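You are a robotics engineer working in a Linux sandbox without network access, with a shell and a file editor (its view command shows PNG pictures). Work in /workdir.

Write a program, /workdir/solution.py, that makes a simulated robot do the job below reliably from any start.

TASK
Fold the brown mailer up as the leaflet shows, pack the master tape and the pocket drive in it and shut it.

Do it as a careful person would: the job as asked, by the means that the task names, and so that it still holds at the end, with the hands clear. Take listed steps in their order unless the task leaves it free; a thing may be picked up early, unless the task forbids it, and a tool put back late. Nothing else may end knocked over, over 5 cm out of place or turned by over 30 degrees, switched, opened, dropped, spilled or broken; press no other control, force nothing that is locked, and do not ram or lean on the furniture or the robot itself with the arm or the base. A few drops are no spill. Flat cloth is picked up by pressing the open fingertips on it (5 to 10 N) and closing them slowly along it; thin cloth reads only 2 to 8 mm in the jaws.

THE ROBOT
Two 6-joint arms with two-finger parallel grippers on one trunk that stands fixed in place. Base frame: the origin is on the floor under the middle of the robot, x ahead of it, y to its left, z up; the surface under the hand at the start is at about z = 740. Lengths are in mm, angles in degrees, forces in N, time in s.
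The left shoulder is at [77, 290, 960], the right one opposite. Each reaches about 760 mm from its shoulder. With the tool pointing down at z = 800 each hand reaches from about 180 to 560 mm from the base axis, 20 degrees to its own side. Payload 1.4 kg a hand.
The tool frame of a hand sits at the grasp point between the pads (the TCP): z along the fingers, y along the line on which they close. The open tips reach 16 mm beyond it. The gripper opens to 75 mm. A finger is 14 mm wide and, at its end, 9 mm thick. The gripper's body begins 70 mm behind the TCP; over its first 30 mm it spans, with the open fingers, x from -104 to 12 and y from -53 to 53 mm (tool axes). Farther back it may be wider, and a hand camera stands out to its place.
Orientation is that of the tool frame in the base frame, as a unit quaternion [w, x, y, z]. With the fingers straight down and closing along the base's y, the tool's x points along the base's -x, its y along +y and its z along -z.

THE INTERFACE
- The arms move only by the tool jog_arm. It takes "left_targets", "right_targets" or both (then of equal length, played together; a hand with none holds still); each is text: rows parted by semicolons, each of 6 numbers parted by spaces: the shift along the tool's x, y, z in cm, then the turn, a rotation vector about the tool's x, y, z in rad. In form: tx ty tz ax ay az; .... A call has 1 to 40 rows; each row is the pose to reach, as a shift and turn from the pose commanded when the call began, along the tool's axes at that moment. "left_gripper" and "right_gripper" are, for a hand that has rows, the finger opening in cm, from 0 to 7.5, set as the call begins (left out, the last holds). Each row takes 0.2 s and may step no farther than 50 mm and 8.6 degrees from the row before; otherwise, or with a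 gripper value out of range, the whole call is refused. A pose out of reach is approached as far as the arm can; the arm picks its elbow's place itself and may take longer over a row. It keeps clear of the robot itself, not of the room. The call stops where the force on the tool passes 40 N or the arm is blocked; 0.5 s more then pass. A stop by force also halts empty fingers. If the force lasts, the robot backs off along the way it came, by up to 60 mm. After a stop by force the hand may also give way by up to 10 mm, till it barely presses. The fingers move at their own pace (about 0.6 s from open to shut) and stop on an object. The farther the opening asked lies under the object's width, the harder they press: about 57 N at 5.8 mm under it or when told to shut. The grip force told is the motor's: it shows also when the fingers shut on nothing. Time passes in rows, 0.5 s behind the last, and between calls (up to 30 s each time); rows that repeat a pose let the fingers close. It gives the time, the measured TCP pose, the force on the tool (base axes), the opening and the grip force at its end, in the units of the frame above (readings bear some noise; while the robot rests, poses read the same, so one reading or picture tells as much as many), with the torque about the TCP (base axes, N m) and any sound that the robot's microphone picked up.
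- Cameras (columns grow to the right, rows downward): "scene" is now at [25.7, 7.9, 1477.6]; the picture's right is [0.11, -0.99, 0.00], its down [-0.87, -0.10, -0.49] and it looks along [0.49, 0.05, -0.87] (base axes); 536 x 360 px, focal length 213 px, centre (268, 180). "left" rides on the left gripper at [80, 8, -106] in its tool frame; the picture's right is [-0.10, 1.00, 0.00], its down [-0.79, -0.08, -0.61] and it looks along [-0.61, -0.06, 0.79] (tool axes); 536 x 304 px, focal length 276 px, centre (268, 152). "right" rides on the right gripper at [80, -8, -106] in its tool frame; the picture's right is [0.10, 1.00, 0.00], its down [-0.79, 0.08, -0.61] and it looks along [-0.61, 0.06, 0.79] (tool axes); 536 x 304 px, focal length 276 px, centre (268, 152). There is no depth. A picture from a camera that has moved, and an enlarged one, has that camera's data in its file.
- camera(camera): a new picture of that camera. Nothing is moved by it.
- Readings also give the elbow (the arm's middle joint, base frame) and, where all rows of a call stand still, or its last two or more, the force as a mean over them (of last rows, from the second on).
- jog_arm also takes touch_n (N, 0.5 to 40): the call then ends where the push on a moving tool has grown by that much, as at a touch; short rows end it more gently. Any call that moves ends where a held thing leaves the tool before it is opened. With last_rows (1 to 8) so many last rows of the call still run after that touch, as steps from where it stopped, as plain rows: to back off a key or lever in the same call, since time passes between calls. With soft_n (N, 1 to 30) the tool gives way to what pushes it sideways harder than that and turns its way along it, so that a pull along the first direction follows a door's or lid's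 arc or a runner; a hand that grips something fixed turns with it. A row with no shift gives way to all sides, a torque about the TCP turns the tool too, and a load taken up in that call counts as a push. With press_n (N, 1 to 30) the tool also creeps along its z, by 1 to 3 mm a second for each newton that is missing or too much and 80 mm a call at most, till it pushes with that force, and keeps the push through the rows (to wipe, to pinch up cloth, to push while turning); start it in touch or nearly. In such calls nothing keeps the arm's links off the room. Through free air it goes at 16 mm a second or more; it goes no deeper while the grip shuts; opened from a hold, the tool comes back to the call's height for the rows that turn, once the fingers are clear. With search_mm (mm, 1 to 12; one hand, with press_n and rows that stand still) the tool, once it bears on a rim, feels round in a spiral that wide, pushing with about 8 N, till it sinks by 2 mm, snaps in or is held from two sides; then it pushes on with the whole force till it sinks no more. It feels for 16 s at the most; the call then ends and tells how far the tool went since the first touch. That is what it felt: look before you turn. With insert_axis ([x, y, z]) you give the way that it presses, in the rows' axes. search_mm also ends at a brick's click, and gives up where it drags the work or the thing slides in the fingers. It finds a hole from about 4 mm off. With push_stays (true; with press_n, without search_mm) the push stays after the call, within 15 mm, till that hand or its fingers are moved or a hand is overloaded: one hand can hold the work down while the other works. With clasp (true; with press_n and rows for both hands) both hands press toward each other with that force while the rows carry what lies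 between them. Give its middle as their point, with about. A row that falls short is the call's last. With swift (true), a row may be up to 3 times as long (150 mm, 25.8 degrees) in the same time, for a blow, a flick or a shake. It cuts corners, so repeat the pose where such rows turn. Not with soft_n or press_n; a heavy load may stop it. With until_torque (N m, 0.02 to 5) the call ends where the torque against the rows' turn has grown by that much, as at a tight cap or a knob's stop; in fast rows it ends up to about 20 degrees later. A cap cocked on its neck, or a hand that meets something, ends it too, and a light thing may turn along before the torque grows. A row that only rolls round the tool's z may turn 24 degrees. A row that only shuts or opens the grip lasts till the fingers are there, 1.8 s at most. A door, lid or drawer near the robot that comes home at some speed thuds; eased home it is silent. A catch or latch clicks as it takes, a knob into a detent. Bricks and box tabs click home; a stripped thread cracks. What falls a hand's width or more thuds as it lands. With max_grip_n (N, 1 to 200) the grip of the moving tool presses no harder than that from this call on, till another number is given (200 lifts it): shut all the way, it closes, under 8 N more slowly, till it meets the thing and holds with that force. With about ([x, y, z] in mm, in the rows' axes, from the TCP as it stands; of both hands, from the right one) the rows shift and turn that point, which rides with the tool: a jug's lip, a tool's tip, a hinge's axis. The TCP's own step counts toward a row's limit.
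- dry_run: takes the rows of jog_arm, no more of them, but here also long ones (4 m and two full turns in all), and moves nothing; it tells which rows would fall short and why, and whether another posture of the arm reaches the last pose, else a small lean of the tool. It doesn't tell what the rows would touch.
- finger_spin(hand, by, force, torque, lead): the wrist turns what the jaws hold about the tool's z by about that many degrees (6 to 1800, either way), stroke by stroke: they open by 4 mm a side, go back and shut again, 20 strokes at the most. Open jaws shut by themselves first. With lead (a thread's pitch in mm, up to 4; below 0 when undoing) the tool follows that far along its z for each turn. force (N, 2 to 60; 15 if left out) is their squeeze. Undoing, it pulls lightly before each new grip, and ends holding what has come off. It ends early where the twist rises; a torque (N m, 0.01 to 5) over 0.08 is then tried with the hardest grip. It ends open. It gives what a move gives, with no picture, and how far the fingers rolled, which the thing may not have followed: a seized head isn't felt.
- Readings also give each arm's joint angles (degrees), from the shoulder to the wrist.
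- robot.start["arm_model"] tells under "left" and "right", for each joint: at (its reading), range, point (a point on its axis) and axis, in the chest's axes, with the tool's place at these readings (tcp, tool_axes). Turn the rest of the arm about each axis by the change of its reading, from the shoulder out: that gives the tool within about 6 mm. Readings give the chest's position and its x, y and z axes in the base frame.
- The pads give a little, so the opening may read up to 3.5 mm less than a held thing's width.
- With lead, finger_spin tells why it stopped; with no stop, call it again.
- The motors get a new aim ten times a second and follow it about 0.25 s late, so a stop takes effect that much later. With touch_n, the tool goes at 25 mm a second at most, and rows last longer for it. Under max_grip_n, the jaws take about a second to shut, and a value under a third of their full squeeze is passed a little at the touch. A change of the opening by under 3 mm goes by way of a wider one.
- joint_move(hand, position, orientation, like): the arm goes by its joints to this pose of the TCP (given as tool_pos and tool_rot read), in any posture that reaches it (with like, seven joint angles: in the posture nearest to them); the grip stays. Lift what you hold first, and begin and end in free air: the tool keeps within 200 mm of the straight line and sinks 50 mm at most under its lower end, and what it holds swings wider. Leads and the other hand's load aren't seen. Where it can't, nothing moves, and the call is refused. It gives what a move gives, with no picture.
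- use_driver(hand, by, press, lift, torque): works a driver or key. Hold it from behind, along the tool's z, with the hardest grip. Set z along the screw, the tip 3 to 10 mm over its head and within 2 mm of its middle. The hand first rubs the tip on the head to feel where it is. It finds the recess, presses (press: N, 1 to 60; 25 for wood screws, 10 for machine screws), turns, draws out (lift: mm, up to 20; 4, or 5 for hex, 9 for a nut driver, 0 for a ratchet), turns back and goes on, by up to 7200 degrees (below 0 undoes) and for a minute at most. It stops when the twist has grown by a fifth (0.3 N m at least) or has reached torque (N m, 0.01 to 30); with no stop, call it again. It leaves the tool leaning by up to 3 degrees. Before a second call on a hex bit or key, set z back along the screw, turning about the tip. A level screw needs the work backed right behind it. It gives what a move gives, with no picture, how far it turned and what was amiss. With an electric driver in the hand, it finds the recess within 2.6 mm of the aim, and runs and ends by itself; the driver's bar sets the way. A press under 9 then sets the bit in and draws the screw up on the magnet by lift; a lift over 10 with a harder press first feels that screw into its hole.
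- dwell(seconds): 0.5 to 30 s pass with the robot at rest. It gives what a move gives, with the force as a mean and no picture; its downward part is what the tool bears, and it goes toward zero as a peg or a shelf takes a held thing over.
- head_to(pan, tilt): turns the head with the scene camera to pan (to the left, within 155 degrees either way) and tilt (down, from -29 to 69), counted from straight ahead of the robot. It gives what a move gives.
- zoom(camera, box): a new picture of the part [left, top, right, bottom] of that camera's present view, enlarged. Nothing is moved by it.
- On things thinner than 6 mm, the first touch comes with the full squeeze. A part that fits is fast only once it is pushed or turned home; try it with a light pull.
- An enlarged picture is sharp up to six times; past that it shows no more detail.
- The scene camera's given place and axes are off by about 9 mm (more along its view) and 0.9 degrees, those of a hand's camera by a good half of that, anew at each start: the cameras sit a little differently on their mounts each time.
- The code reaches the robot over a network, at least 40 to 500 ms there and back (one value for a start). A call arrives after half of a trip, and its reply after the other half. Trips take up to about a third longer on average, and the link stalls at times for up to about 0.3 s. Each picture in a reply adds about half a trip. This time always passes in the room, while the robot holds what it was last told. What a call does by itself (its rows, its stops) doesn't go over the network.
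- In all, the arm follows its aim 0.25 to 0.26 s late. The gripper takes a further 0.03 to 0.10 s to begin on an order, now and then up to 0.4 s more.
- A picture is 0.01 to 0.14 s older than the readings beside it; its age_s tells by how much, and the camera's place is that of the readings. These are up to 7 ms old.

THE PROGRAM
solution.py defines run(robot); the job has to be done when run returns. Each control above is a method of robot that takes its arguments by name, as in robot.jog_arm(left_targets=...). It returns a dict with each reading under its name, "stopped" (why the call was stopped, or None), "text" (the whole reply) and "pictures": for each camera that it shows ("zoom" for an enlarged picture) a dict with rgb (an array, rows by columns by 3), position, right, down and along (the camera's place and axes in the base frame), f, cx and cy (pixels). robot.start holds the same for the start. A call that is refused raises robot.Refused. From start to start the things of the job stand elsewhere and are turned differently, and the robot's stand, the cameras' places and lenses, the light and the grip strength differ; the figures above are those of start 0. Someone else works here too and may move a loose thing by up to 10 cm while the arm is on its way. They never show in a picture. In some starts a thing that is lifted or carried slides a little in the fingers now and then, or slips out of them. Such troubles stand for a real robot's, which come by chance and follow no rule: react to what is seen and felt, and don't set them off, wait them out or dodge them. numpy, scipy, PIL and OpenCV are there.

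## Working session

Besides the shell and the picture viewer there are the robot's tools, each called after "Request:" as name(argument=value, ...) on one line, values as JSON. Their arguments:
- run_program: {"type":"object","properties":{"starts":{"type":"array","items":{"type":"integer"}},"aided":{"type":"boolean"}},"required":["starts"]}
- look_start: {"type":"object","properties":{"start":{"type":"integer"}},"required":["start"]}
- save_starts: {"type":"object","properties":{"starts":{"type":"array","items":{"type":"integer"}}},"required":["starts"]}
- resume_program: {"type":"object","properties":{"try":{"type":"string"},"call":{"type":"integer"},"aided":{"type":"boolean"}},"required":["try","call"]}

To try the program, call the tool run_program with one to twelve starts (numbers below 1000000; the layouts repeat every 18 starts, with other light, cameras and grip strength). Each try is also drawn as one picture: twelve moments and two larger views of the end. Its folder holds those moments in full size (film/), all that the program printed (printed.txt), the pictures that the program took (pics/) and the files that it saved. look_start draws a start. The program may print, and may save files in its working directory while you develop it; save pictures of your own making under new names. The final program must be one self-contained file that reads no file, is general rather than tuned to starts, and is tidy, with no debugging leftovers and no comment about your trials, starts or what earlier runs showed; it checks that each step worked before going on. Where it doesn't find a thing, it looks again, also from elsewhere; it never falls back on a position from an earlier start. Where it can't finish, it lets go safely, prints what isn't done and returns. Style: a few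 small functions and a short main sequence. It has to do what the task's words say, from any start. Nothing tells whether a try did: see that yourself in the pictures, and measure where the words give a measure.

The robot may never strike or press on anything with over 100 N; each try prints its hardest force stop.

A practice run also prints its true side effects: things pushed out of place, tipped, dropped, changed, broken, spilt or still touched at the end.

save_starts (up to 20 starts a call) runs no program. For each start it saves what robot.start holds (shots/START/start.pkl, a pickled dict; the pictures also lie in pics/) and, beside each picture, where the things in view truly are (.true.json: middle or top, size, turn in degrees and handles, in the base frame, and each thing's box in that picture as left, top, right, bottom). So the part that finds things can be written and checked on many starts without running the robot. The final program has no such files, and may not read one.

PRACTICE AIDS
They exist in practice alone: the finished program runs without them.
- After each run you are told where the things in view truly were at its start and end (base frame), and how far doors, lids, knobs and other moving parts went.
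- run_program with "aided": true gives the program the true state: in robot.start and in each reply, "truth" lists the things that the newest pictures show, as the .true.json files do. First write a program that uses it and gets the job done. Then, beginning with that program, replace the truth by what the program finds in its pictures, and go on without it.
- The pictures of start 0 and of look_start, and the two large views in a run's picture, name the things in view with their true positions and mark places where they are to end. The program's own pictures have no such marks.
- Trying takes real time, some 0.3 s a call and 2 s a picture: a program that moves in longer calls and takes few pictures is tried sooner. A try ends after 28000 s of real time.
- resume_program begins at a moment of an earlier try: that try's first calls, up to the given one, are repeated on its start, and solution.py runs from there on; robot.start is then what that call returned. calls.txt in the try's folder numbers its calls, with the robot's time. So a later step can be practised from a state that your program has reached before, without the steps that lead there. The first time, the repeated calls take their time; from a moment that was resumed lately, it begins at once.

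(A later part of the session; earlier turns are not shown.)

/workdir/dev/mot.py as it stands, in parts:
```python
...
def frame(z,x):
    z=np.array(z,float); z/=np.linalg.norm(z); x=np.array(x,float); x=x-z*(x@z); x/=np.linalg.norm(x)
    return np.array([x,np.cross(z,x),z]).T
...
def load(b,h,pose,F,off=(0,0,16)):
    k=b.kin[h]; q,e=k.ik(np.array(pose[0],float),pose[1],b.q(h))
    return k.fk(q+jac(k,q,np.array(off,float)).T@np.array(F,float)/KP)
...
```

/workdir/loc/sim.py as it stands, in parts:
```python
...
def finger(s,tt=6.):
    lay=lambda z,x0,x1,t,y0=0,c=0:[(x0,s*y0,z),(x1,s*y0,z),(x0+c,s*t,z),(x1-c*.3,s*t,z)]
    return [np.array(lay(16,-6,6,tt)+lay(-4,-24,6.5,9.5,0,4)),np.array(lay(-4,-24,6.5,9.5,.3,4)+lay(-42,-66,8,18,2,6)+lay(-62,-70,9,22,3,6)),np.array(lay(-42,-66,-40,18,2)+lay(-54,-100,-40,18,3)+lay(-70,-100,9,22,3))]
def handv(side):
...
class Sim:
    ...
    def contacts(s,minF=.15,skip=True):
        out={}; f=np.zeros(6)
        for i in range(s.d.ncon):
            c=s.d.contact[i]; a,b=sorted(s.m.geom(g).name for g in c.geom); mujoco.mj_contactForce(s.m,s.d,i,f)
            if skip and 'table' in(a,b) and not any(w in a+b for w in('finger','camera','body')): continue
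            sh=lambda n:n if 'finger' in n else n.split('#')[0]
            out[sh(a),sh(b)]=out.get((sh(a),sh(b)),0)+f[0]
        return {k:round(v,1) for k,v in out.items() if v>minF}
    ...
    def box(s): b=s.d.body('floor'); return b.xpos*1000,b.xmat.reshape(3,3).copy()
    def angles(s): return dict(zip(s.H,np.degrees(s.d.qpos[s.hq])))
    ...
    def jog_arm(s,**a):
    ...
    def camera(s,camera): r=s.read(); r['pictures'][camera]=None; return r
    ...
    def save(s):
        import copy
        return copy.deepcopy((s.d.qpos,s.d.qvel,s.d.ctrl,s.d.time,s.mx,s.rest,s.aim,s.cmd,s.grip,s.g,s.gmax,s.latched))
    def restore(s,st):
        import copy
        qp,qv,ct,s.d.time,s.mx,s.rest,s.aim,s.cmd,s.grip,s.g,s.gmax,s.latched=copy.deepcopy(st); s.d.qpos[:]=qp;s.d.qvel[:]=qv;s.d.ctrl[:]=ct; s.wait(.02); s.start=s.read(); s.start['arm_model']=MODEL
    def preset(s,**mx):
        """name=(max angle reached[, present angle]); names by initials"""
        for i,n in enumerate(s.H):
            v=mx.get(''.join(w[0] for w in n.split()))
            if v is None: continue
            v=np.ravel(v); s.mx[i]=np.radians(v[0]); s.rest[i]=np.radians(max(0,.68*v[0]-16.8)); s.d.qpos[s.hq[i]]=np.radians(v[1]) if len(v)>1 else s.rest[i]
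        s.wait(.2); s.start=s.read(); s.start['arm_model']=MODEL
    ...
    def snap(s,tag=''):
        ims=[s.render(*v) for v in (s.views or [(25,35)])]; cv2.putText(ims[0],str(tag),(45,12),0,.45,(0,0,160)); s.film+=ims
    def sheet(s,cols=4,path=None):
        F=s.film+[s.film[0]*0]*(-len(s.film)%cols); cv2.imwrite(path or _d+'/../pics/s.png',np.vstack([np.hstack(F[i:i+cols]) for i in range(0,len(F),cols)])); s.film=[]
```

View /workdir/pics/s.png

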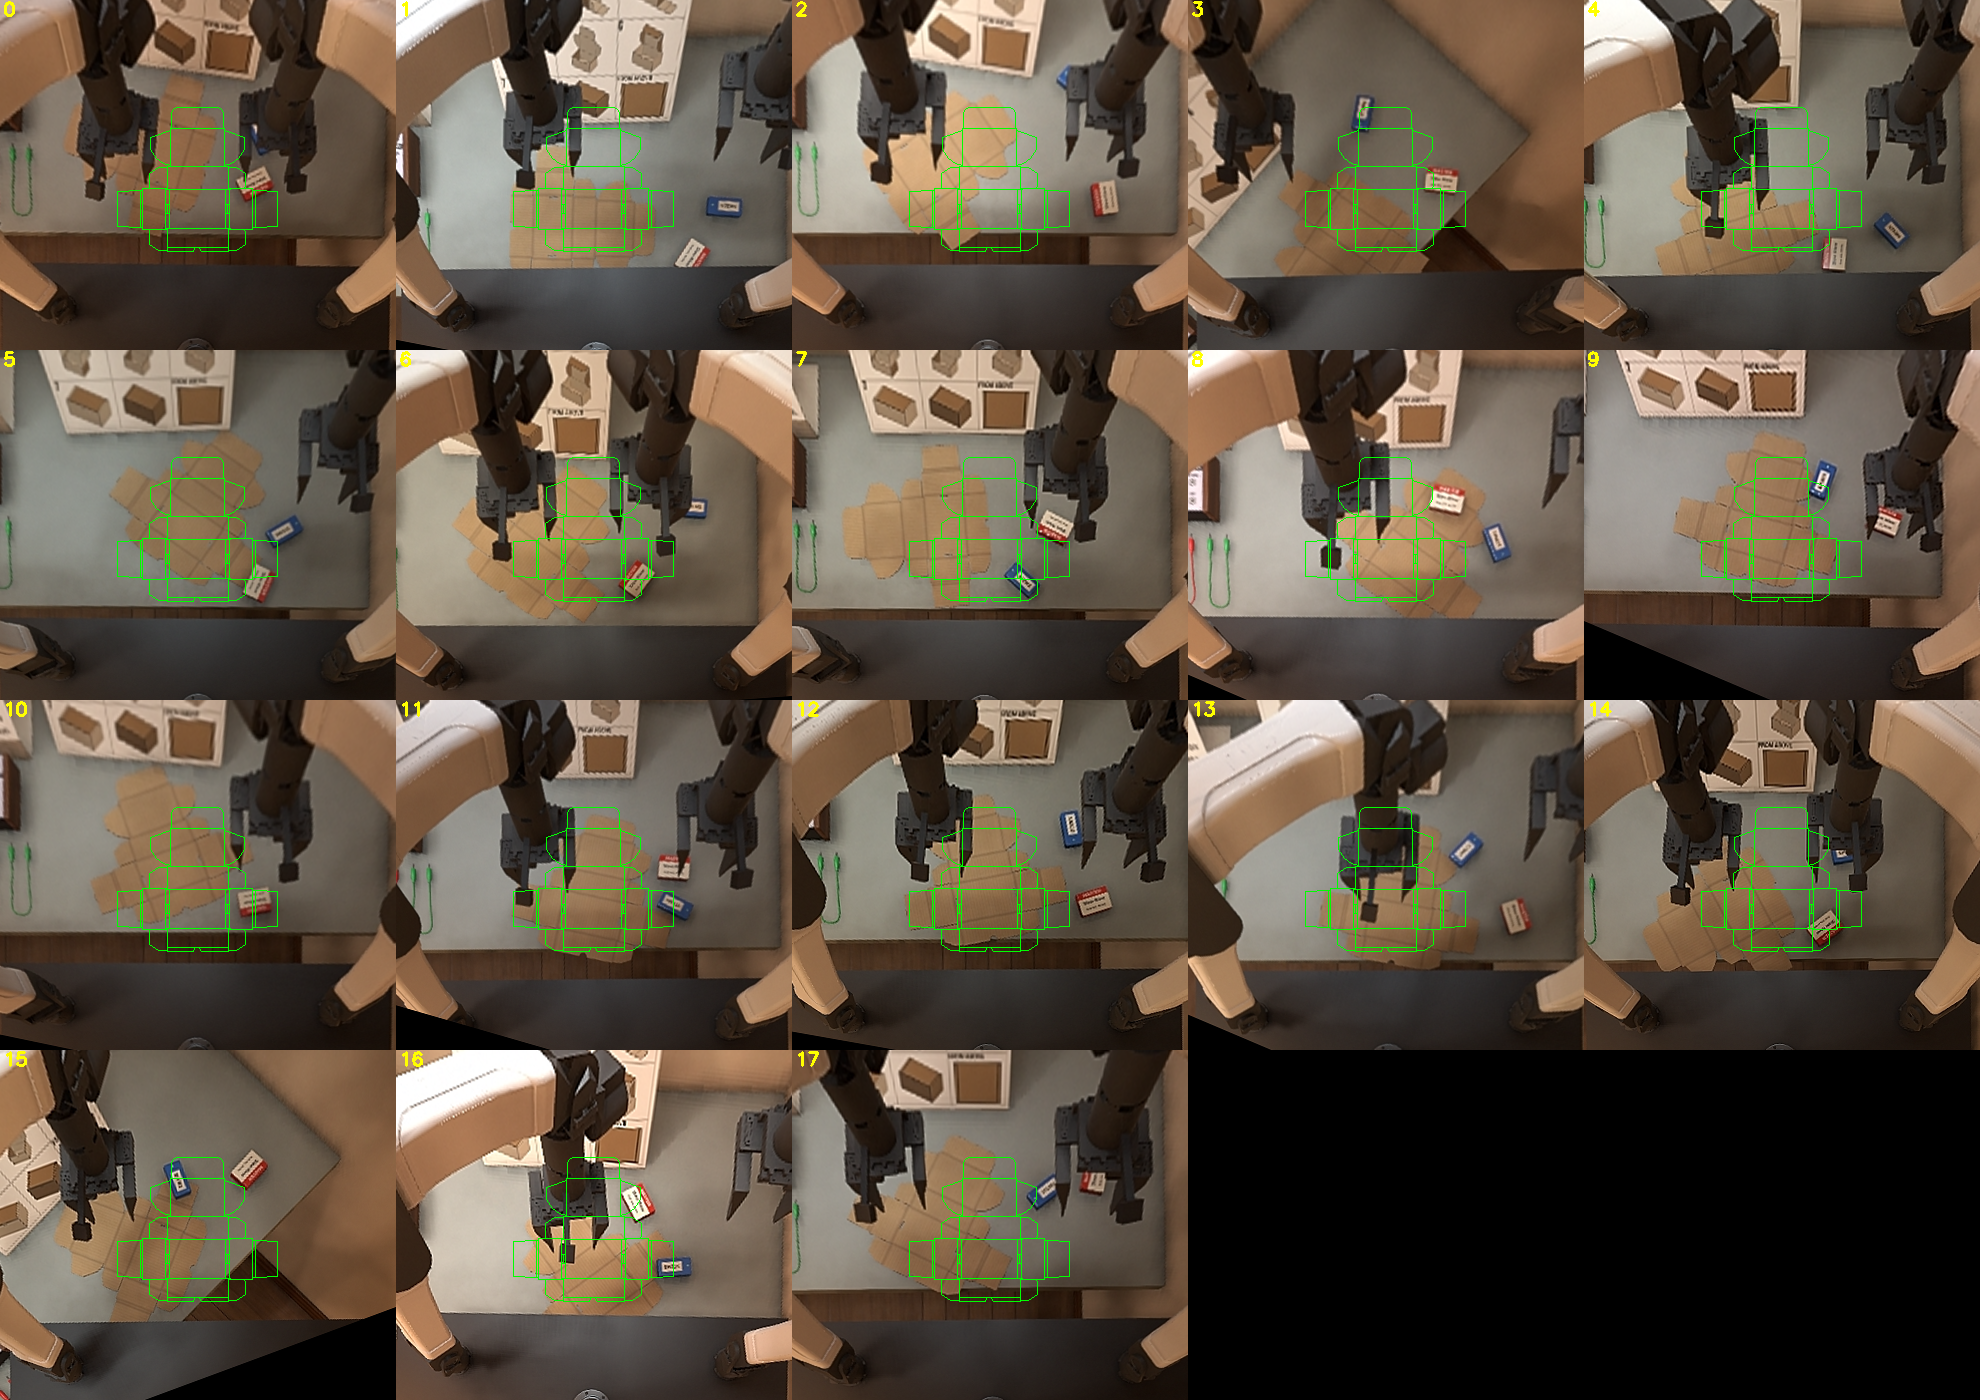

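```bash
cd /workdir; mkdir -p src; cat > src/a_core.py <<'E'
"""Fold the brown mailer, pack the master tape and the pocket drive, and shut it.

Lengths are in mm, angles in degrees and forces in N. The mailer's frame has its origin on the table
under the middle of its floor, X along its length, Y toward the lid and Z up. A side is +1 (right) or -1.
"""
import cv2
import numpy as np
from scipy.spatial.transform import Rotation

X, Y, Z = np.eye(3)
NAME = {1: 'right', -1: 'left'}
STIFFNESS = np.array([80, 80, 80, 10, 10, 10.])  # of the joints, N m per rad
JOINTS = [0, 1, 3, 4, 5, 6]  # the third of the seven readings is no real joint
TIP = 16.  # the fingertips lie this far beyond the TCP


class Failed(Exception):
    """A step did not work and can't be put right."""


def vec(*values):
    return np.array(values, float)


def turn(axis, degrees=None):
    """The rotation about an axis, or the one given by a rotation vector in rad."""
    axis = np.asarray(axis, float)
    return cv2.Rodrigues(axis if degrees is None else axis * np.radians(degrees))[0]


def rotvec(R):
    return Rotation.from_matrix(R).as_rotvec()


def wrap(degrees):
    return (degrees + 180) % 360 - 180


def sin(degrees):
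    return np.sin(np.radians(degrees))


def cos(degrees):
    return np.cos(np.radians(degrees))


def hand(side, out=0, near=0, roll=0):
    """A hand pointing down with its camera toward the mailer's front, then rolled (camera outward)
    and leant outward and toward the front."""
    lean = turn(np.radians([near, side * out, 0]))
    return lean @ turn(Z, side * roll) @ np.array([-Y, -X, -Z]).T


class Frame:
    """A place and a rotation."""

    def __init__(self, p=(0, 0, 0), R=np.eye(3)):
        self.p, self.R = np.array(p, float), np.array(R, float)

    def __call__(self, points):
        return np.asarray(points, float) @ self.R.T + self.p

    def __matmul__(self, other):
        return Frame(self(other.p), self.R @ other.R)

    def inverse(self):
        return Frame(-self.R.T @ self.p, self.R.T)

    def toward(self, other, share):
        return Frame(self.p + (other.p - self.p) * share, self.R @ turn(rotvec(self.R.T @ other.R) * share))

    def gap(self, other):
        return np.linalg.norm(self.p - other.p), np.degrees(np.linalg.norm(rotvec(self.R.T @ other.R)))

    @property
    def yaw(self):
        return np.degrees(np.arctan2(self.R[1, 0], self.R[0, 0]))


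class Arm:
    """One arm's kinematics. Its poses are those of the point between the fingertips."""

    def __init__(self, side, reading, model):
        self.side, self.name = side, NAME[side]
        chest = Frame(reading['chest position'], np.array(reading['chest axes']).T)
        self.at = np.radians(model['at'])[JOINTS]
        self.limits = np.radians(model['range'])[JOINTS].T
        self.points = chest(model['point'])[JOINTS]
        axes = (np.array(model['axis']) @ chest.R.T)[JOINTS]
        self.axes = axes / np.linalg.norm(axes, axis=1)[:, None]
        tool = Rotation.from_matrix(np.array(model['tool_axes']).T).as_matrix()
        self.home = chest @ Frame(model['tcp'], tool) @ Frame(TIP * Z)
        self.read(reading)
        self.sent = self.pose  # what the motors were last told
        self.aim, self.push = self.pose, np.zeros(3)  # the pose and the force that this stands for
        self.error = Frame()  # from where the hand is read to where it is, about the fingertips

    def read(self, reading):
        w, x, y, z = reading[self.name + '_tool_rot']
        self.pose = Frame(reading[self.name + '_tool_pos'], Rotation.from_quat([x, y, z, w]).as_matrix()) @ Frame(TIP * Z)
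        self.q = np.radians(reading[self.name + '_joint angles'])[JOINTS]
        self.opening = reading[self.name + '_opening']

    def forward(self, q):
        """The pose and the Jacobian at these joint angles."""
        link, points, axes = Frame(), [], []
        for point, axis, angle in zip(self.points, self.axes, q - self.at):
            points.append(link(point))
            axes.append(link.R @ axis)
            R = turn(axis * angle)
            link = link @ Frame(point - R @ point, R)
        pose = link @ self.home
        return pose, np.vstack([np.cross(axes, pose.p - points).T, np.transpose(axes)])

    def solve(self, pose, q):
        """The joint angles near q for a pose, and by how much they miss it."""
        weight = vec(1, 1, 1, 200, 200, 200)
        for _ in range(40):
            now, J = self.forward(q)
            miss = weight * np.r_[pose.p - now.p, rotvec(pose.R @ now.R.T)]
            if np.linalg.norm(miss) < .05:
                break
            J = J * weight[:, None]
            step = np.linalg.solve(J.T @ J + 25 * np.eye(6), J.T @ miss)
            q = np.clip(q + step * min(1, .5 / np.abs(step).max()), *self.limits)
        return q, np.linalg.norm(miss)

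    def loaded(self, pose, push, q):
        """What to tell the soft joints so that they push with a force at a pose."""
        q, miss = self.solve(pose, q)
        J = self.forward(q)[1]
        return self.forward(q + J[:3].T @ push / 1000 / STIFFNESS)[0], q, miss

    def force(self):
        """The force with which the fingertips push, from how far the joints trail."""
        q = self.solve(self.pose, self.q)[0]
        torque = STIFFNESS * (self.solve(self.sent, q)[0] - q)
        weight = vec(1, 1, 1, 6, 6, 6)
        return np.linalg.lstsq(self.forward(q)[1][:3].T * weight[:, None] / 1000, torque * weight, rcond=None)[0]

    def true_pose(self):
        return Frame(self.pose.p + self.error.p, self.error.R @ self.pose.R)

    def as_read(self, pose):
        return Frame(pose.p - self.error.p, self.error.R.T @ pose.R)


def at(point, R, push=(0, 0, 0)):
    """A waypoint: where the fingertips go, how the hand stands and with what force it pushes."""
    return Frame(point, R), np.array(push, float)


class Hands:
    """Moves both arms along waypoints."""

    def __init__(self, robot):
        self.robot = robot
        self.arm = {side: Arm(side, robot.start, robot.start['arm_model'][name]) for side, name in NAME.items()}
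        self.clicks = 0

    def note(self, reply):
        if 'left_tool_pos' in reply:
            for arm in self.arm.values():
                arm.read(reply)
        self.clicks += 'click' in reply['text']
        return reply

    def plan(self, arm, way, frame, speed):
        """Rows (told pose, meant pose, force) through the waypoints."""
        rows, q, last, last_push, told = [], arm.q, arm.aim, arm.push, arm.sent
        for pose, push in way:
            pose, push = arm.as_read(frame @ pose), frame.R @ push
            shift, angle = last.gap(pose)
            count = max(shift / (speed / 5), angle / 6.5, np.linalg.norm(push - last_push) / 5, .1)
            for share in np.linspace(0, 1, int(np.ceil(count)) + 1)[1:]:
                meant, force = last.toward(pose, share), last_push + (push - last_push) * share
                target, q, miss = arm.loaded(meant, force, q)
                self.check(arm, q, miss)
                shift, angle = told.gap(target)
                parts = int(max(shift / 42, angle / 8)) + 1
                rows += [(told.toward(target, (i + 1) / parts), meant, force) for i in range(parts)]
                told = target
            last, last_push = pose, push
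        return rows

    def check(self, arm, q, miss):
        if miss > 25:
            raise Failed('a pose is out of reach of the %s hand' % arm.name)

    def move(self, ways, frame=Frame(), speed=100, grip=None, **options):
        """Takes the hands through their waypoints together; tells whether they went all the way."""
        rows = {side: self.plan(self.arm[side], way, frame, speed) for side, way in ways.items()}
        count = max(len(r) for r in rows.values())
        rows = {side: [r[i * len(r) // count] for i in range(count)] for side, r in rows.items()}
        for first in range(0, count, 40):
            call = dict(options)
            for side in rows:
                arm = self.arm[side]
                steps = [(arm.sent @ Frame(-TIP * Z)).inverse() @ row[0] @ Frame(-TIP * Z) for row in rows[side][first:first + 40]]
                call[arm.name + '_targets'] = '; '.join('%.3f %.3f %.3f %.5f %.5f %.5f' % (*s.p / 10, *rotvec(s.R)) for s in steps)
                if grip is not None:
                    call[arm.name + '_gripper'] = float(np.clip(grip, 0, 75)) / 10
            stopped = self.note(self.robot.jog_arm(**call))['stopped']
            for side in rows:
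                arm = self.arm[side]
                arm.sent, arm.aim, arm.push = (arm.pose, arm.pose, np.zeros(3)) if stopped else rows[side][first:first + 40][-1]
            if stopped:
                return False
        return True
E
cat > src/x_dev.py <<'E'


# ---- development helpers (truth based)
np.set_printoptions(precision=1, suppress=True, linewidth=200)
TRUTH = {}
_note = Hands.note
def _dev_note(self, reply):
    for t in reply.get('truth') or []:
        TRUTH[t['name'].replace('brown mailer ', '')] = t
    self.last = reply if 'time_s' in reply else getattr(self, 'last', {})
    if reply.get('stopped'): print('STOPPED', reply['stopped'])
    return _note(self, reply)
Hands.note = _dev_note
MARGIN = {}
def _dev_check(self, arm, q, miss):
    m = np.degrees(np.minimum(q - arm.limits[0], arm.limits[1] - q))
    if miss > 1 or m.min() < 3: MARGIN[arm.name] = (round(miss), np.degrees(q).round().tolist())
Hands.check = _dev_check
def ini(n): return ''.join(w[0] for w in n.split())
def report(job, tag, names='', side=None):
    m = TRUTH['brown mailer']; A = {ini(n): t['now'] for n, t in TRUTH.items() if 'now' in t}
    s = '%-12s t=%.0f box %s %s/%s ' % (tag, job.hands.last.get('time_s', 0), np.array(m['centre']), m['yaw'], m['tilt'])
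    s += ' '.join('%s=%s' % (k, A.get(k)) for k in names.split())
    if side:
        a = job.hands.arm[side]; s += ' tip %s F %s op %.1f' % (job.box.inverse()(a.true_pose().p), job.box.R.T @ a.force(), a.opening)
    r = job.hands.robot
    if MARGIN: s += ' LIMIT %s' % MARGIN; MARGIN.clear()
    if hasattr(r, 'snap'):
        if r.hits: s += ' HITS %s' % r.hits; r.hits = {}
        if getattr(r, 'showc', 0): s += ' C %s' % r.contacts()
        if getattr(r, 'auto', 0): r.snap(tag)
    if not getattr(r, 'quiet', 0): print(s)
E
cat > src/m_job.py <<'E'


class Job:
    def __init__(self, robot):
        self.hands = Hands(robot)
        self.hands.note(robot.start)
        self.look()

    def look(self):
        self.hands.note(self.hands.robot.camera(camera='scene'))
        m = TRUTH['brown mailer']
        self.box = Frame([*m['centre'][:2], 740], turn(Z, m['yaw']))
        self.angle = {n: t['now'] for n, t in TRUTH.items() if 'now' in t}

    def go(self, side, *way, **options):
        return self.hands.move({side: way}, self.box, **options)

    def both(self, ways, **options):
        return self.hands.move(ways, self.box, **options)

    def now(self, side):
        return self.box.inverse() @ self.hands.arm[side].true_pose()
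E
cat > src/p_fold.py <<'E'


def hold(job, side, point, R, force=22):
    """Presses the shut fingers on the card."""
    point = vec(*point, 5)
    job.go(side, at(point + 90 * Z, R), at(point + 15 * Z, R), speed=150, grip=0)
    job.go(side, at(point, R, -3 * Z), speed=50)
    point = job.now(side).p
    job.go(side, at(point, R, -force * Z))


def lift_off(job, side, height=90, shift=(0, 0, 0)):
    now = job.now(side)
    job.go(side, at(now.p, now.R), at(now.p + height * Z + shift, now.R), speed=150)


def raise_front(job):
    hold(job, -1, (-40, 8), hand(-1, out=30, roll=60))
    R = hand(1, out=22, roll=90)
    hinge = vec(45, -51.5, 1.5)
    job.go(1, at((45, -135, 60), R), at((45, -135, 10), R), speed=150, grip=0)
    job.go(1, at((45, -133, 2), R, -2 * Z), at((45, -118, 2), R, (0, 7, -1.5)), speed=50)
    report(job, 'touch', 'fw', 1)
    start = job.now(1).p
    def arc(a, r=61): return r * vec(0, -cos(a), sin(a))
    def push(a, along, inward): return along * vec(0, sin(a), cos(a)) - arc(a, inward)
    job.go(1, *[at(start + arc(a) - arc(0), R, push(a, f, g)) for a, f, g in ((3, 2, 7), (8, 4, 7), (15, 4, 7), (25, 4, 7), (35, 4, 6), (45, 4, 5), (55, 4, 3), (65, 4, 2))], speed=40)
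    report(job, 'lift', 'fw', 1)
    job.go(1, at(job.now(1).p, R), at(start + arc(30) - arc(0) - 20 * Y, R))
    job.look()
    report(job, 'rest', 'fw', 1)
    a0 = job.angle['front wall']
    off = vec(45, -51.5 - 12, -12)
    way = [at(off + arc(a0) - 10 * Y, R)] + [at(off + arc(a), R, push(a, min(4, (a - a0) / 10), 1)) for a in np.arange(a0, 85, 10)]
    job.go(1, *way, speed=60)
    report(job, 'up', 'fw', 1)
    way = [at(hinge + arc(a, 48) - 8 * vec(0, sin(a), cos(a)), R, push(a, 4.5, 0)) for a in range(95, 146, 10)]
    job.go(1, *way, speed=60)
    report(job, 'over', 'fw lfe rfe', 1)
    job.go(1, *[at(hinge + arc(a, 50) - 8 * vec(0, sin(a), cos(a)), R) for a in range(125, 50, -20)], at((45, -100, 90), R))
    report(job, 'rest', 'fw lfe rfe', 1)
E
cat > loc/h.py <<'E'
import sys,time,glob,pickle; sys.path.insert(0,'/workdir/loc')
import sim as SM
from sim import Sim
def _rd(s,stopped=None,_o=Sim.read):
    r=_o(s,stopped); r['chest position']=[0,0,960]; r['chest axes']=[[1,0,0],[0,1,0],[0,0,1]]; return r
Sim.read=_rd
for f in ('a_core','x_dev','m_job','p_fold'): exec(compile(open(f'/workdir/src/{f}.py').read(),f,'exec'))
def dump(s,job,name): pickle.dump((s.save(),{k:(a.sent.p,a.sent.R,a.aim.p,a.aim.R,a.push) for k,a in job.hands.arm.items()}),open(f'/workdir/loc/{name}.pkl','wb'))
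def resume(s,name):
    st,A=pickle.load(open(f'/workdir/loc/{name}.pkl','rb')); s.restore(st); job=Job(s)
    for k,(p,R,p2,R2,f) in A.items(): a=job.hands.arm[k]; a.sent,a.aim,a.push=Frame(p,R),Frame(p2,R2),f
    return job
E
cat > loc/t1.py <<'E'
exec(open('/workdir/loc/h.py').read())
s=Sim(box=(350,0,-90)); s.auto=1; s.views=[(20,30),(90,5)]
job=Job(s); raise_front(job); s.sheet(4); dump(s,job,'front')
E
time python3 loc/t1.py
```

```text
touch        t=11 box [350.2   0.1 741.5] -89.9/0 fw=-0.0 tip [  45.4 -118.1    3.9] F [-0.8  6.8 -3.8] op -0.0
lift         t=14 box [356.3   0.4 741.5] -86.3/0 fw=0.0 tip [ 36.6 -53.7  66.4] F [ 0.3 -0.5  1.3] op -0.0
rest         t=16 box [356.3   0.4 741.5] -86.3/0 fw=0.0 tip [  37.5 -137.9   33.8] F [-0.   0.3  0.3] op -0.0
up           t=19 box [356.3   0.4 741.5] -86.3/0 fw=0.0 tip [ 35.3 -45.1  58. ] F [ 0.2  0.  -0.5] op -0.0
over         t=21 box [356.3   0.4 741.5] -86.3/0 fw=0.0 lfe=0.0 rfe=-0.0 tip [38.1 -2.8 48.5] F [-0.7  1.9 -8.2] op -0.0 HITS {('left body', 'right body'): np.float64(9.0)}
rest         t=23 box [356.3   0.4 741.5] -86.3/0 fw=0.0 lfe=0.0 rfe=-0.0 tip [ 44.7 -97.9  88.1] F [ 0.8 -0.2  1.8] op -0.0 HITS {('left body', 'right body'): np.float64(8.9)}
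real	0m10.138s
user	0m9.439s
sys	0m0.321s
```

View /workdir/pics/s.png

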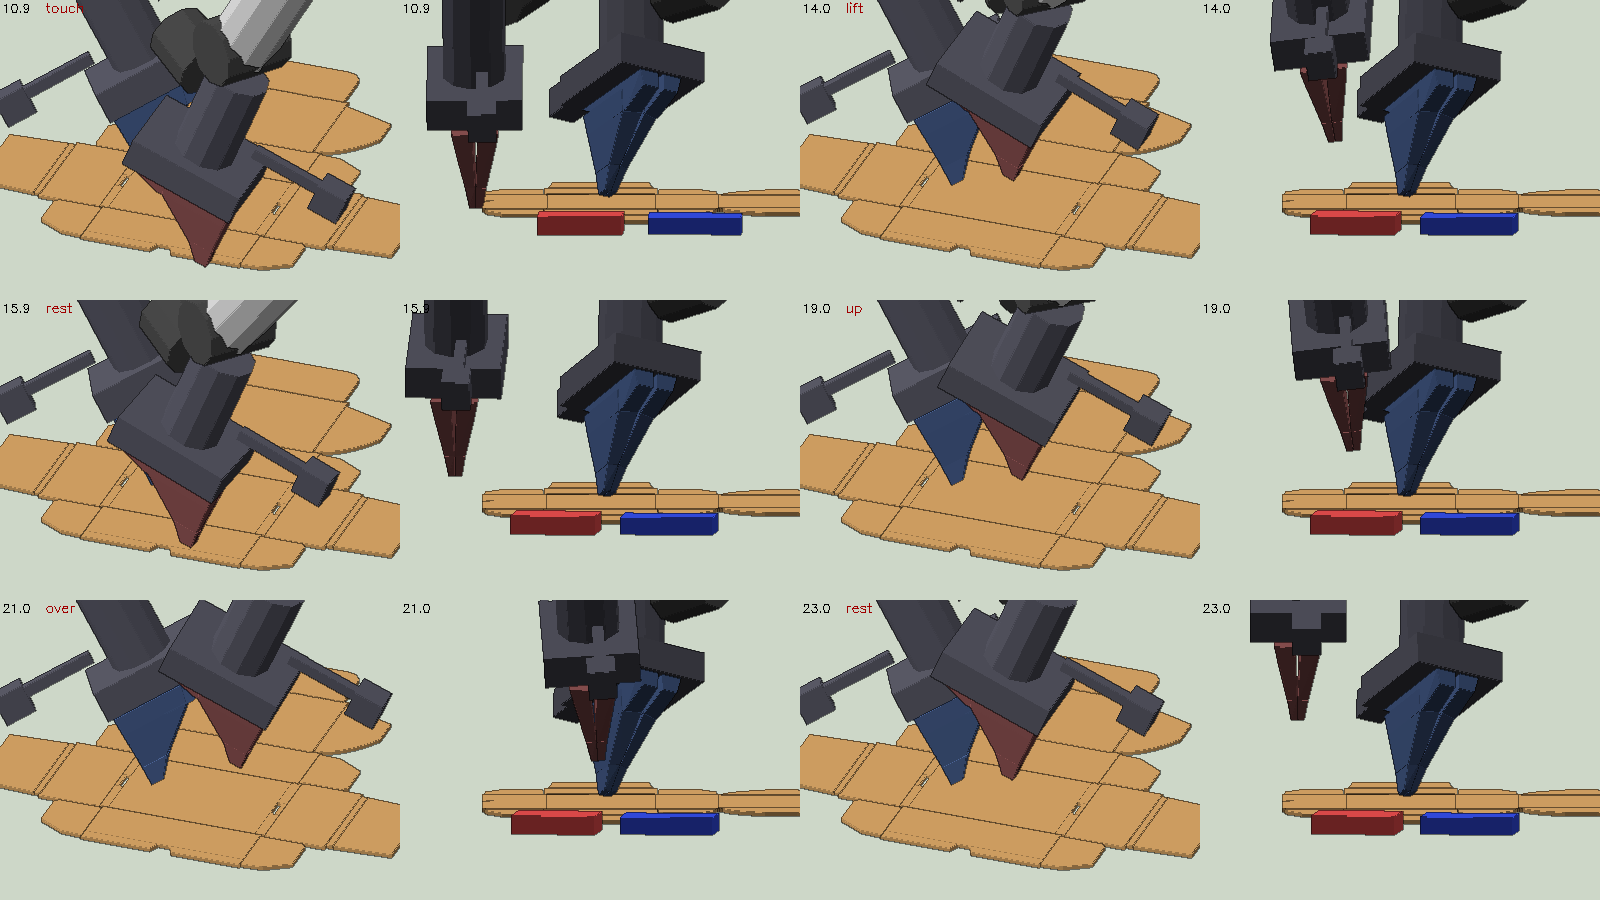

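```bash
cd /workdir; cat > src/p_fold.py <<'E'


def hold(job, side, point, R, force=26):
    """Presses the shut fingers on the card."""
    point = vec(*point, 5)
    job.go(side, at(point + 80 * Z, R), at(point + 15 * Z, R), speed=150, grip=0)
    job.go(side, at(point, R, -3 * Z), speed=50)
    job.go(side, at(job.now(side).p, R, -force * Z))


def lift_off(job, side, height=90, shift=(0, 0, 0)):
    now = job.now(side)
    job.go(side, at(now.p, now.R), at(now.p + height * Z + shift, now.R), speed=150)


def catch_edge(job, side, edge, inward, R, force):
    """Slides the shut fingers along the table until they push on the card's edge; gives their place."""
    edge = vec(*edge, 1.5)
    job.go(side, at(edge - 24 * inward + 60 * Z, R), at(edge - 24 * inward + 10 * Z, R), speed=150, grip=0)
    job.go(side, at(edge - 22 * inward, R, -1.5 * Z), at(edge - 6 * inward, R, force * inward - Z), speed=50)
    return job.now(side).p


def swing(point, pivot, axis, angle):
    return pivot + turn(axis, angle) @ (point - pivot)


def lift_front(job, R0, lean, Fr=7, Ft=4):
    pivot = vec(0, -51.5, 1.5)
    start = catch_edge(job, 1, (24, -112.3), Y, R0, Fr)
    report(job, 'touch', 'fw', 1)
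    edge = vec(24, -112.3, 1.5)
    way = []
    for a, along, inward in ((3, .5, 1), (8, 1, 1), (15, 1, 1), (25, 1, 1), (35, 1, .85), (45, 1, .7), (55, 1, .45), (65, 1, .3), (75, 1, .15)):
        way.append(at(start + swing(edge, pivot, -X, a) - edge, turn(X, lean * np.clip((a - 10) / 50, 0, 1)) @ R0, turn(-X, a) @ vec(0, Fr * inward, Ft * along)))
    job.go(1, *way, speed=40)
    report(job, 'lift', 'fw', 1)
    now = job.now(1)
    job.go(1, at(now.p, now.R), at(start + swing(edge, pivot, -X, 30) - edge - 20 * Y, now.R))
    report(job, 'rest', 'fw', 1)
E
cat > loc/t1.py <<'E'
exec(open('/workdir/loc/h.py').read())
s=Sim(box=(375,0,-90)); s.views=[(20,30),(90,5)]; s.preset(bw=140)
job=Job(s); hold(job,-1,(-15,0),hand(-1,out=35,roll=90)); report(job,'hold','',-1); dump(s,job,'tmp')
for out,lean in ((0,15),(0,30),(10,20),(22,20)):
    job=resume(s,'tmp'); s.auto=(out,lean)==(0,30); print(out,lean); lift_front(job,hand(1,out=out,roll=90),lean)
s.sheet(4)
E
time python3 loc/t1.py
```

```text
hold         t=7 box [375.   -0.  741.5] -90.0/0  tip [-21.8  -2.4   6.3] F [  0.4   0.1 -26.1] op -0.0
0 15
touch        t=12 box [375.    0.1 741.5] -90.0/0 fw=0.0 tip [ 14.9 -85.    6.2] F [-0.2  1.  -0.1] op -0.0
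lift         t=16 box [375.    0.2 741.5] -90.0/0 fw=0.0 tip [ 49.  -72.8  31.5] F [-6.5  2.7 11.1] op -0.0 HITS {('left j4', 'right j5'): np.float64(21.7), ('left motor', 'right j5'): np.float64(15.1), ('left body', 'right body'): np.float64(8.7)}
rest         t=18 box [375.    0.2 741.5] -90.0/0 fw=0.0 tip [ 16.5 -93.1  37.8] F [-0.  -0.6  0.2] op -0.0 HITS {('left j4', 'right j5'): np.float64(15.5), ('left body', 'right body'): np.float64(4.1)}
0 30
touch        t=12 box [375.    0.1 741.5] -90.0/0 fw=0.0 tip [ 14.9 -85.    6.2] F [-0.2  1.  -0.1] op -0.0
lift         t=16 box [374.8   2.1 741.5] -90.0/0 fw=0.0 tip [ 12.1 -37.7  66.3] F [ 0.1  2.6 -0.2] op -0.0 HITS {('left j4', 'right j5'): np.float64(29.2), ('left motor', 'right j5'): np.float64(15.1), ('left body', 'right body'): np.float64(10.2), ('left body', 'right finger-1#1'): np.float64(3.2)}
rest         t=18 box [374.8   2.1 741.5] -90.0/0 fw=0.0 tip [ 13.6 -94.4  39.7] F [ 0.   0.7 -0.9] op -0.0 HITS {('left j4', 'right j5'): np.float64(3.8), ('left body', 'right finger-1#1'): np.float64(1.5)}
10 20
touch        t=12 box [375.3   0.1 741.5] -89.9/0 fw=0.0 tip [  21.8 -117.9    3.8] F [ 0.   6.7 -2.1] op -0.0
lift         t=16 box [375.4   0.2 741.5] -89.9/0 fw=0.0 tip [ 16.1 -54.4  70.8] F [ 0.3 -0.3  0.8] op -0.0
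rest         t=17 box [375.4   0.2 741.5] -89.9/0 fw=0.0 tip [  21.3 -128.    35.2] F [-0.1  0.3 -0.2] op -0.0
22 20
touch        t=12 box [375.3   0.1 741.5] -89.9/0 fw=0.0 tip [  23.2 -118.1    4.1] F [-0.6  6.8 -3. ] op -0.0
lift         t=16 box [375.7   0.2 741.5] -89.7/0 fw=15.0 tip [ 18.2 -52.1  74.2] F [ 0.3 -0.5  0.8] op -0.0
rest         t=18 box [375.7   0.2 741.5] -89.7/0 fw=15.0 tip [  21.2 -127.5   37.6] F [-0.5  1.1 -1.7] op -0.0
real	0m14.521s
user	0m14.656s
sys	0m0.052s
```

```bash
cd /workdir; python3 - <<'E'
p='src/p_fold.py'; t=open(p).read()
t=t.replace("job.go(side, at(edge - 22 * inward, R, -1.5 * Z), at(edge - 6 * inward, R, force * inward - Z), speed=50)",
"job.go(side, at(edge - 22 * inward, R, -4 * Z), at(edge - 6 * inward, R, 2 * inward - 2 * Z), at(edge - 6 * inward, R, force * inward - 2 * Z), speed=50)")
open(p,'w').write(t)
E
cat > loc/t1.py <<'E'
exec(open('/workdir/loc/h.py').read())
import mujoco
s=Sim(box=(375,0,-90)); s.views=[(90,0,(24,-110,10),80)]
job=resume(s,'tmp'); w=s.wait
def wait(t):
    w(t); f=np.zeros(6); o=[]
    for i in range(s.d.ncon):
        c=s.d.contact[i]; n=[s.m.geom(g).name for g in c.geom]
        if 'right finger' in n[0]+n[1] and 'front wall' in n[0]+n[1]:
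            mujoco.mj_contactForce(s.m,s.d,i,f); o.append((job.box.inverse()(c.pos*1000),job.box.R.T@c.frame[:3]*10,f[:3].copy()))
    if o: print('%.1f fw %.1f'%(s.d.time,s.angles()['front wall']),*[' '.join(map(str,x)) for x in o]); s.snap()
s.wait=wait
lift_front(job,hand(1,out=18,roll=90),20); s.film=s.film[::2][:16]; s.sheet(4)
E
time python3 loc/t1.py | cut -c1-220
```

```text
12.4 fw 0.0 [  34.2 -111.2    3. ] [ 0.  -9.9  1.7] [ 6.6 -0.1 -0.7]
touch        t=12 box [376.    0.4 741.5] -89.8/0 fw=0.0 tip [  27.7 -117.5    2.3] F [-0.8  6.6 -3.2] op -0.0
12.5 fw 0.0 [  34.2 -111.2    3. ] [ 0.  -9.9  1.7] [ 6.6 -0.1 -0.7]
12.6 fw 0.0 [  34.2 -111.2    3. ] [ 0.  -9.9  1.7] [ 6.9 -0.3  0.1]
12.7 fw 0.0 [  34.1 -111.2    3. ] [ 0.  -9.9  1.7] [ 6.9 -0.4  0.7]
12.8 fw 0.9 [  34.1 -111.1    3.9] [ 0.  -9.9  1.7] [ 7.  -0.4  1.4]
12.9 fw 3.2 [  34.1 -111.     6.4] [ 0.  -9.9  1.7] [ 7.  -0.4  2.3]
13.0 fw 5.7 [  34.1 -110.7    9. ] [ 0.  -9.9  1.7] [ 6.6 -0.8  3.2]
13.1 fw 8.3 [  34.1 -110.3   11.7] [ 0.  -9.9  1.6] [ 7.  -0.5  4.1]
13.2 fw 10.8 [  33.7 -109.9   12. ] [ 0.1 -9.8  1.9] [ 4.5 -0.9  4.4]
lift         t=16 box [377.    1.  741.5] -89.3/0 fw=0.0 tip [ 22.2 -52.1  71.6] F [ 0.3 -0.5  0.8] op -0.0
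rest         t=18 box [377.    1.  741.5] -89.3/0 fw=0.0 tip [  25.8 -126.9   35.8] F [-0.4  1.1 -1.7] op -0.0
real	0m2.979s
user	0m3.129s
sys	0m0.055s
```

```bash
cd /workdir; python3 - <<'E'
p='loc/sim.py'; t=open(p).read()
t=t.replace("lay(16,-6,6,tt)+lay(-4,-24,6.5,9.5,0,4))","lay(16,-7,7,tt)+lay(-4,-24,7,9.5,0,4))").replace("tt=6.","tt=8.")
open(p,'w').write(t)
p='loc/h.py'; t=open(p).read()
open(p,'w').write(t)
p='src/x_dev.py'; t=open(p).read()
t=t.replace("s += ' HITS %s' % r.hits","s += ' HITS ' + ', '.join('%s|%s %.0f' % (*k, v) for k, v in r.hits.items())").replace("s += ' C %s' % r.contacts()","s += ' C ' + ', '.join('%s|%s %.1f' % (*k, v) for k, v in r.contacts().items())")
open(p,'w').write(t)
E
cat > src/p_fold.py <<'E'


def hold(job, side, point, R, force=26):
    """Presses the shut fingers on the card."""
    point = vec(*point, 5)
    job.go(side, at(point + 80 * Z, R), at(point + 15 * Z, R), speed=150, grip=0)
    job.go(side, at(point, R, -3 * Z), speed=50)
    job.go(side, at(job.now(side).p, R, -force * Z))


def lift_off(job, side, height=90, shift=(0, 0, 0)):
    now = job.now(side)
    job.go(side, at(now.p, now.R), at(now.p + height * Z + shift, now.R), speed=150)


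def catch_edge(job, side, edge, inward, R, force):
    """Slides the shut fingers along the table until they push on the card's edge; gives their place."""
    edge = vec(*edge, 1.5)
    job.go(side, at(edge - 24 * inward + 60 * Z, R), at(edge - 24 * inward + 10 * Z, R), speed=150, grip=0)
    job.go(side, at(edge - 22 * inward, R, -4 * Z), at(edge - 7 * inward, R, 2 * inward - 2 * Z),
           at(edge - 7 * inward, R, force * inward - 2 * Z), speed=50)
    return job.now(side).p


def swing(point, pivot, axis, angle):
    return pivot + turn(axis, angle) @ (point - pivot)


FRONT, BACK = vec(0, -51.5, 1.5), vec(0, 51.5, 1.5)


def lift_back(job):
    hold(job, -1, (-10, 28), hand(-1, out=30, near=15, roll=45))
    R = hand(1, near=22)
    edge = vec(67.5, 232, 1.5)
    start = catch_edge(job, 1, edge[:2], -X, R, 4)
    report(job, 'touch', 'bw l tf', 1)
    way = []
    for a in (2, 5, 10, 15, 22, 30, 38, 46, 54):
        spin = turn(X, -.45 * a)
        way.append(at(swing(edge, BACK, X, a) + spin @ (start - edge), spin @ R, turn(X, a) @ vec(-4, 0, min(1.7, a / 3))))
    job.go(1, *way, speed=70)
    report(job, 'lift', 'bw l tf', 1)
    now = job.now(1)
    job.go(1, at(now.p + 5 * X, now.R), at(now.p + 20 * X, now.R))
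    report(job, 'rest', 'bw l tf', 1)


def overfold_back(job):
    lift_off(job, -1, 60)
    hold(job, -1, (-165, 20), hand(-1, out=20, near=0, roll=20))
    job.look()
    a0 = job.angle['back wall']
    def spot(a, r=185, x=50, off=9): return swing(vec(x, 51.5 + r, 1.5 - off), BACK, X, a)
    def R(a): return hand(1, out=np.interp(a, [20, 90, 140], [55, 50, 35]), near=np.interp(a, [20, 70, 90, 140], [10, 0, 0, -25]))
    job.go(1, at(spot(a0, x=120, off=0) + 40 * Z, R(a0)), at(spot(a0, x=110, off=26), R(a0)), at(spot(a0, off=26), R(a0)))
    report(job, 'under', 'bw l tf', 1)
    for angles in (np.arange(a0, 61, 10), range(70, 101, 10), range(110, 151, 10)):
        job.go(1, *[at(spot(a, off=np.interp(a, [20, 90], [20, 9])), R(a), turn(X, a) @ vec(0, 0, min(1.3, (a - a0) / 30))) for a in angles])
        report(job, 'push', 'bw l tf lbe rbe', 1)
    job.go(1, *[at(spot(a), R(a)) for a in range(130, 60, -15)], at(spot(70, x=150), R(70)), speed=150)
    report(job, 'rest', 'bw l tf lbe rbe', 1)
E
cat > loc/t1.py <<'E'
exec(open('/workdir/loc/h.py').read())
s=Sim(box=(375,0,-90)); s.views=[(20,25,(0,60,70),520),(90,5,(0,60,90),520)]; s.auto=1
job=Job(s); lift_back(job); overfold_back(job); dump(s,job,'back')
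s.sheet(4)
E
time python3 loc/t1.py
```

```text
touch        t=10 box [375.    0.1 741.5] -89.9/0 bw=0.0 l=-0.0 tf=0.0 tip [ 75.2 225.7   2.7] F [-3.9  0.3 -2.5] op -0.0 LIMIT {'right': (13, [23.0, 84.0, 18.0, 58.0, 99.0, 22.0])}
lift         t=14 box [375.1   0.2 741.5] -89.9/0 bw=0.0 l=-0.0 tf=0.0 tip [ 51.9 146.5 134.9] F [-0.3 -0.5  0.9] op -0.0 LIMIT {'right': (49, [23.0, 75.0, 6.0, 88.0, 89.0, 23.0])}
rest         t=16 box [375.1   0.2 741.5] -89.9/0 bw=0.0 l=-0.0 tf=0.0 tip [ 70.7 144.9 133.3] F [-0.1  0.2  0.4] op -0.0 LIMIT {'right': (22, [24.0, 62.0, 31.0, 77.0, 86.0, 23.0])}
under        t=26 box [375.    0.2 741.5] -89.9/0 bw=0.0 l=0.0 tf=-0.0 tip [ 68.  244.8   8.1] F [-5.4  0.  -5.5] op -0.0 LIMIT {'right': (15, [10.0, 103.0, 3.0, 47.0, 39.0, 23.0])}
push         t=29 box [375.    0.3 741.5] -89.9/0 bw=0.0 l=0.0 tf=-0.0 lbe=-0.0 rbe=0.0 tip [ 49.5 154.4 157.7] F [-0.  -0.5 -0.3] op -0.0 LIMIT {'right': (1, [10.0, 88.0, 15.0, 52.0, 39.0, 23.0])}
push         t=32 box [375.    0.3 741.5] -89.9/0 bw=0.0 l=0.0 tf=-0.0 lbe=-0.0 rbe=0.0 tip [ 50.5  26.2 184.5] F [ 0.  -0.6 -0.5] op -0.0
push         t=34 box [375.    0.3 741.5] -89.9/0 bw=0.0 l=0.0 tf=-0.0 lbe=-0.0 rbe=0.0 tip [  52.8 -103.8  102. ] F [-1.5 -1.  -2.1] op -0.0
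rest         t=38 box [375.    0.3 741.5] -89.9/0 bw=0.0 l=0.0 tf=-0.0 lbe=-0.0 rbe=0.0 tip [147.8 122.9 172.7] F [ 0.5 -0.3  0.5] op -0.0
real	0m15.844s
user	0m15.167s
sys	0m0.096s
```

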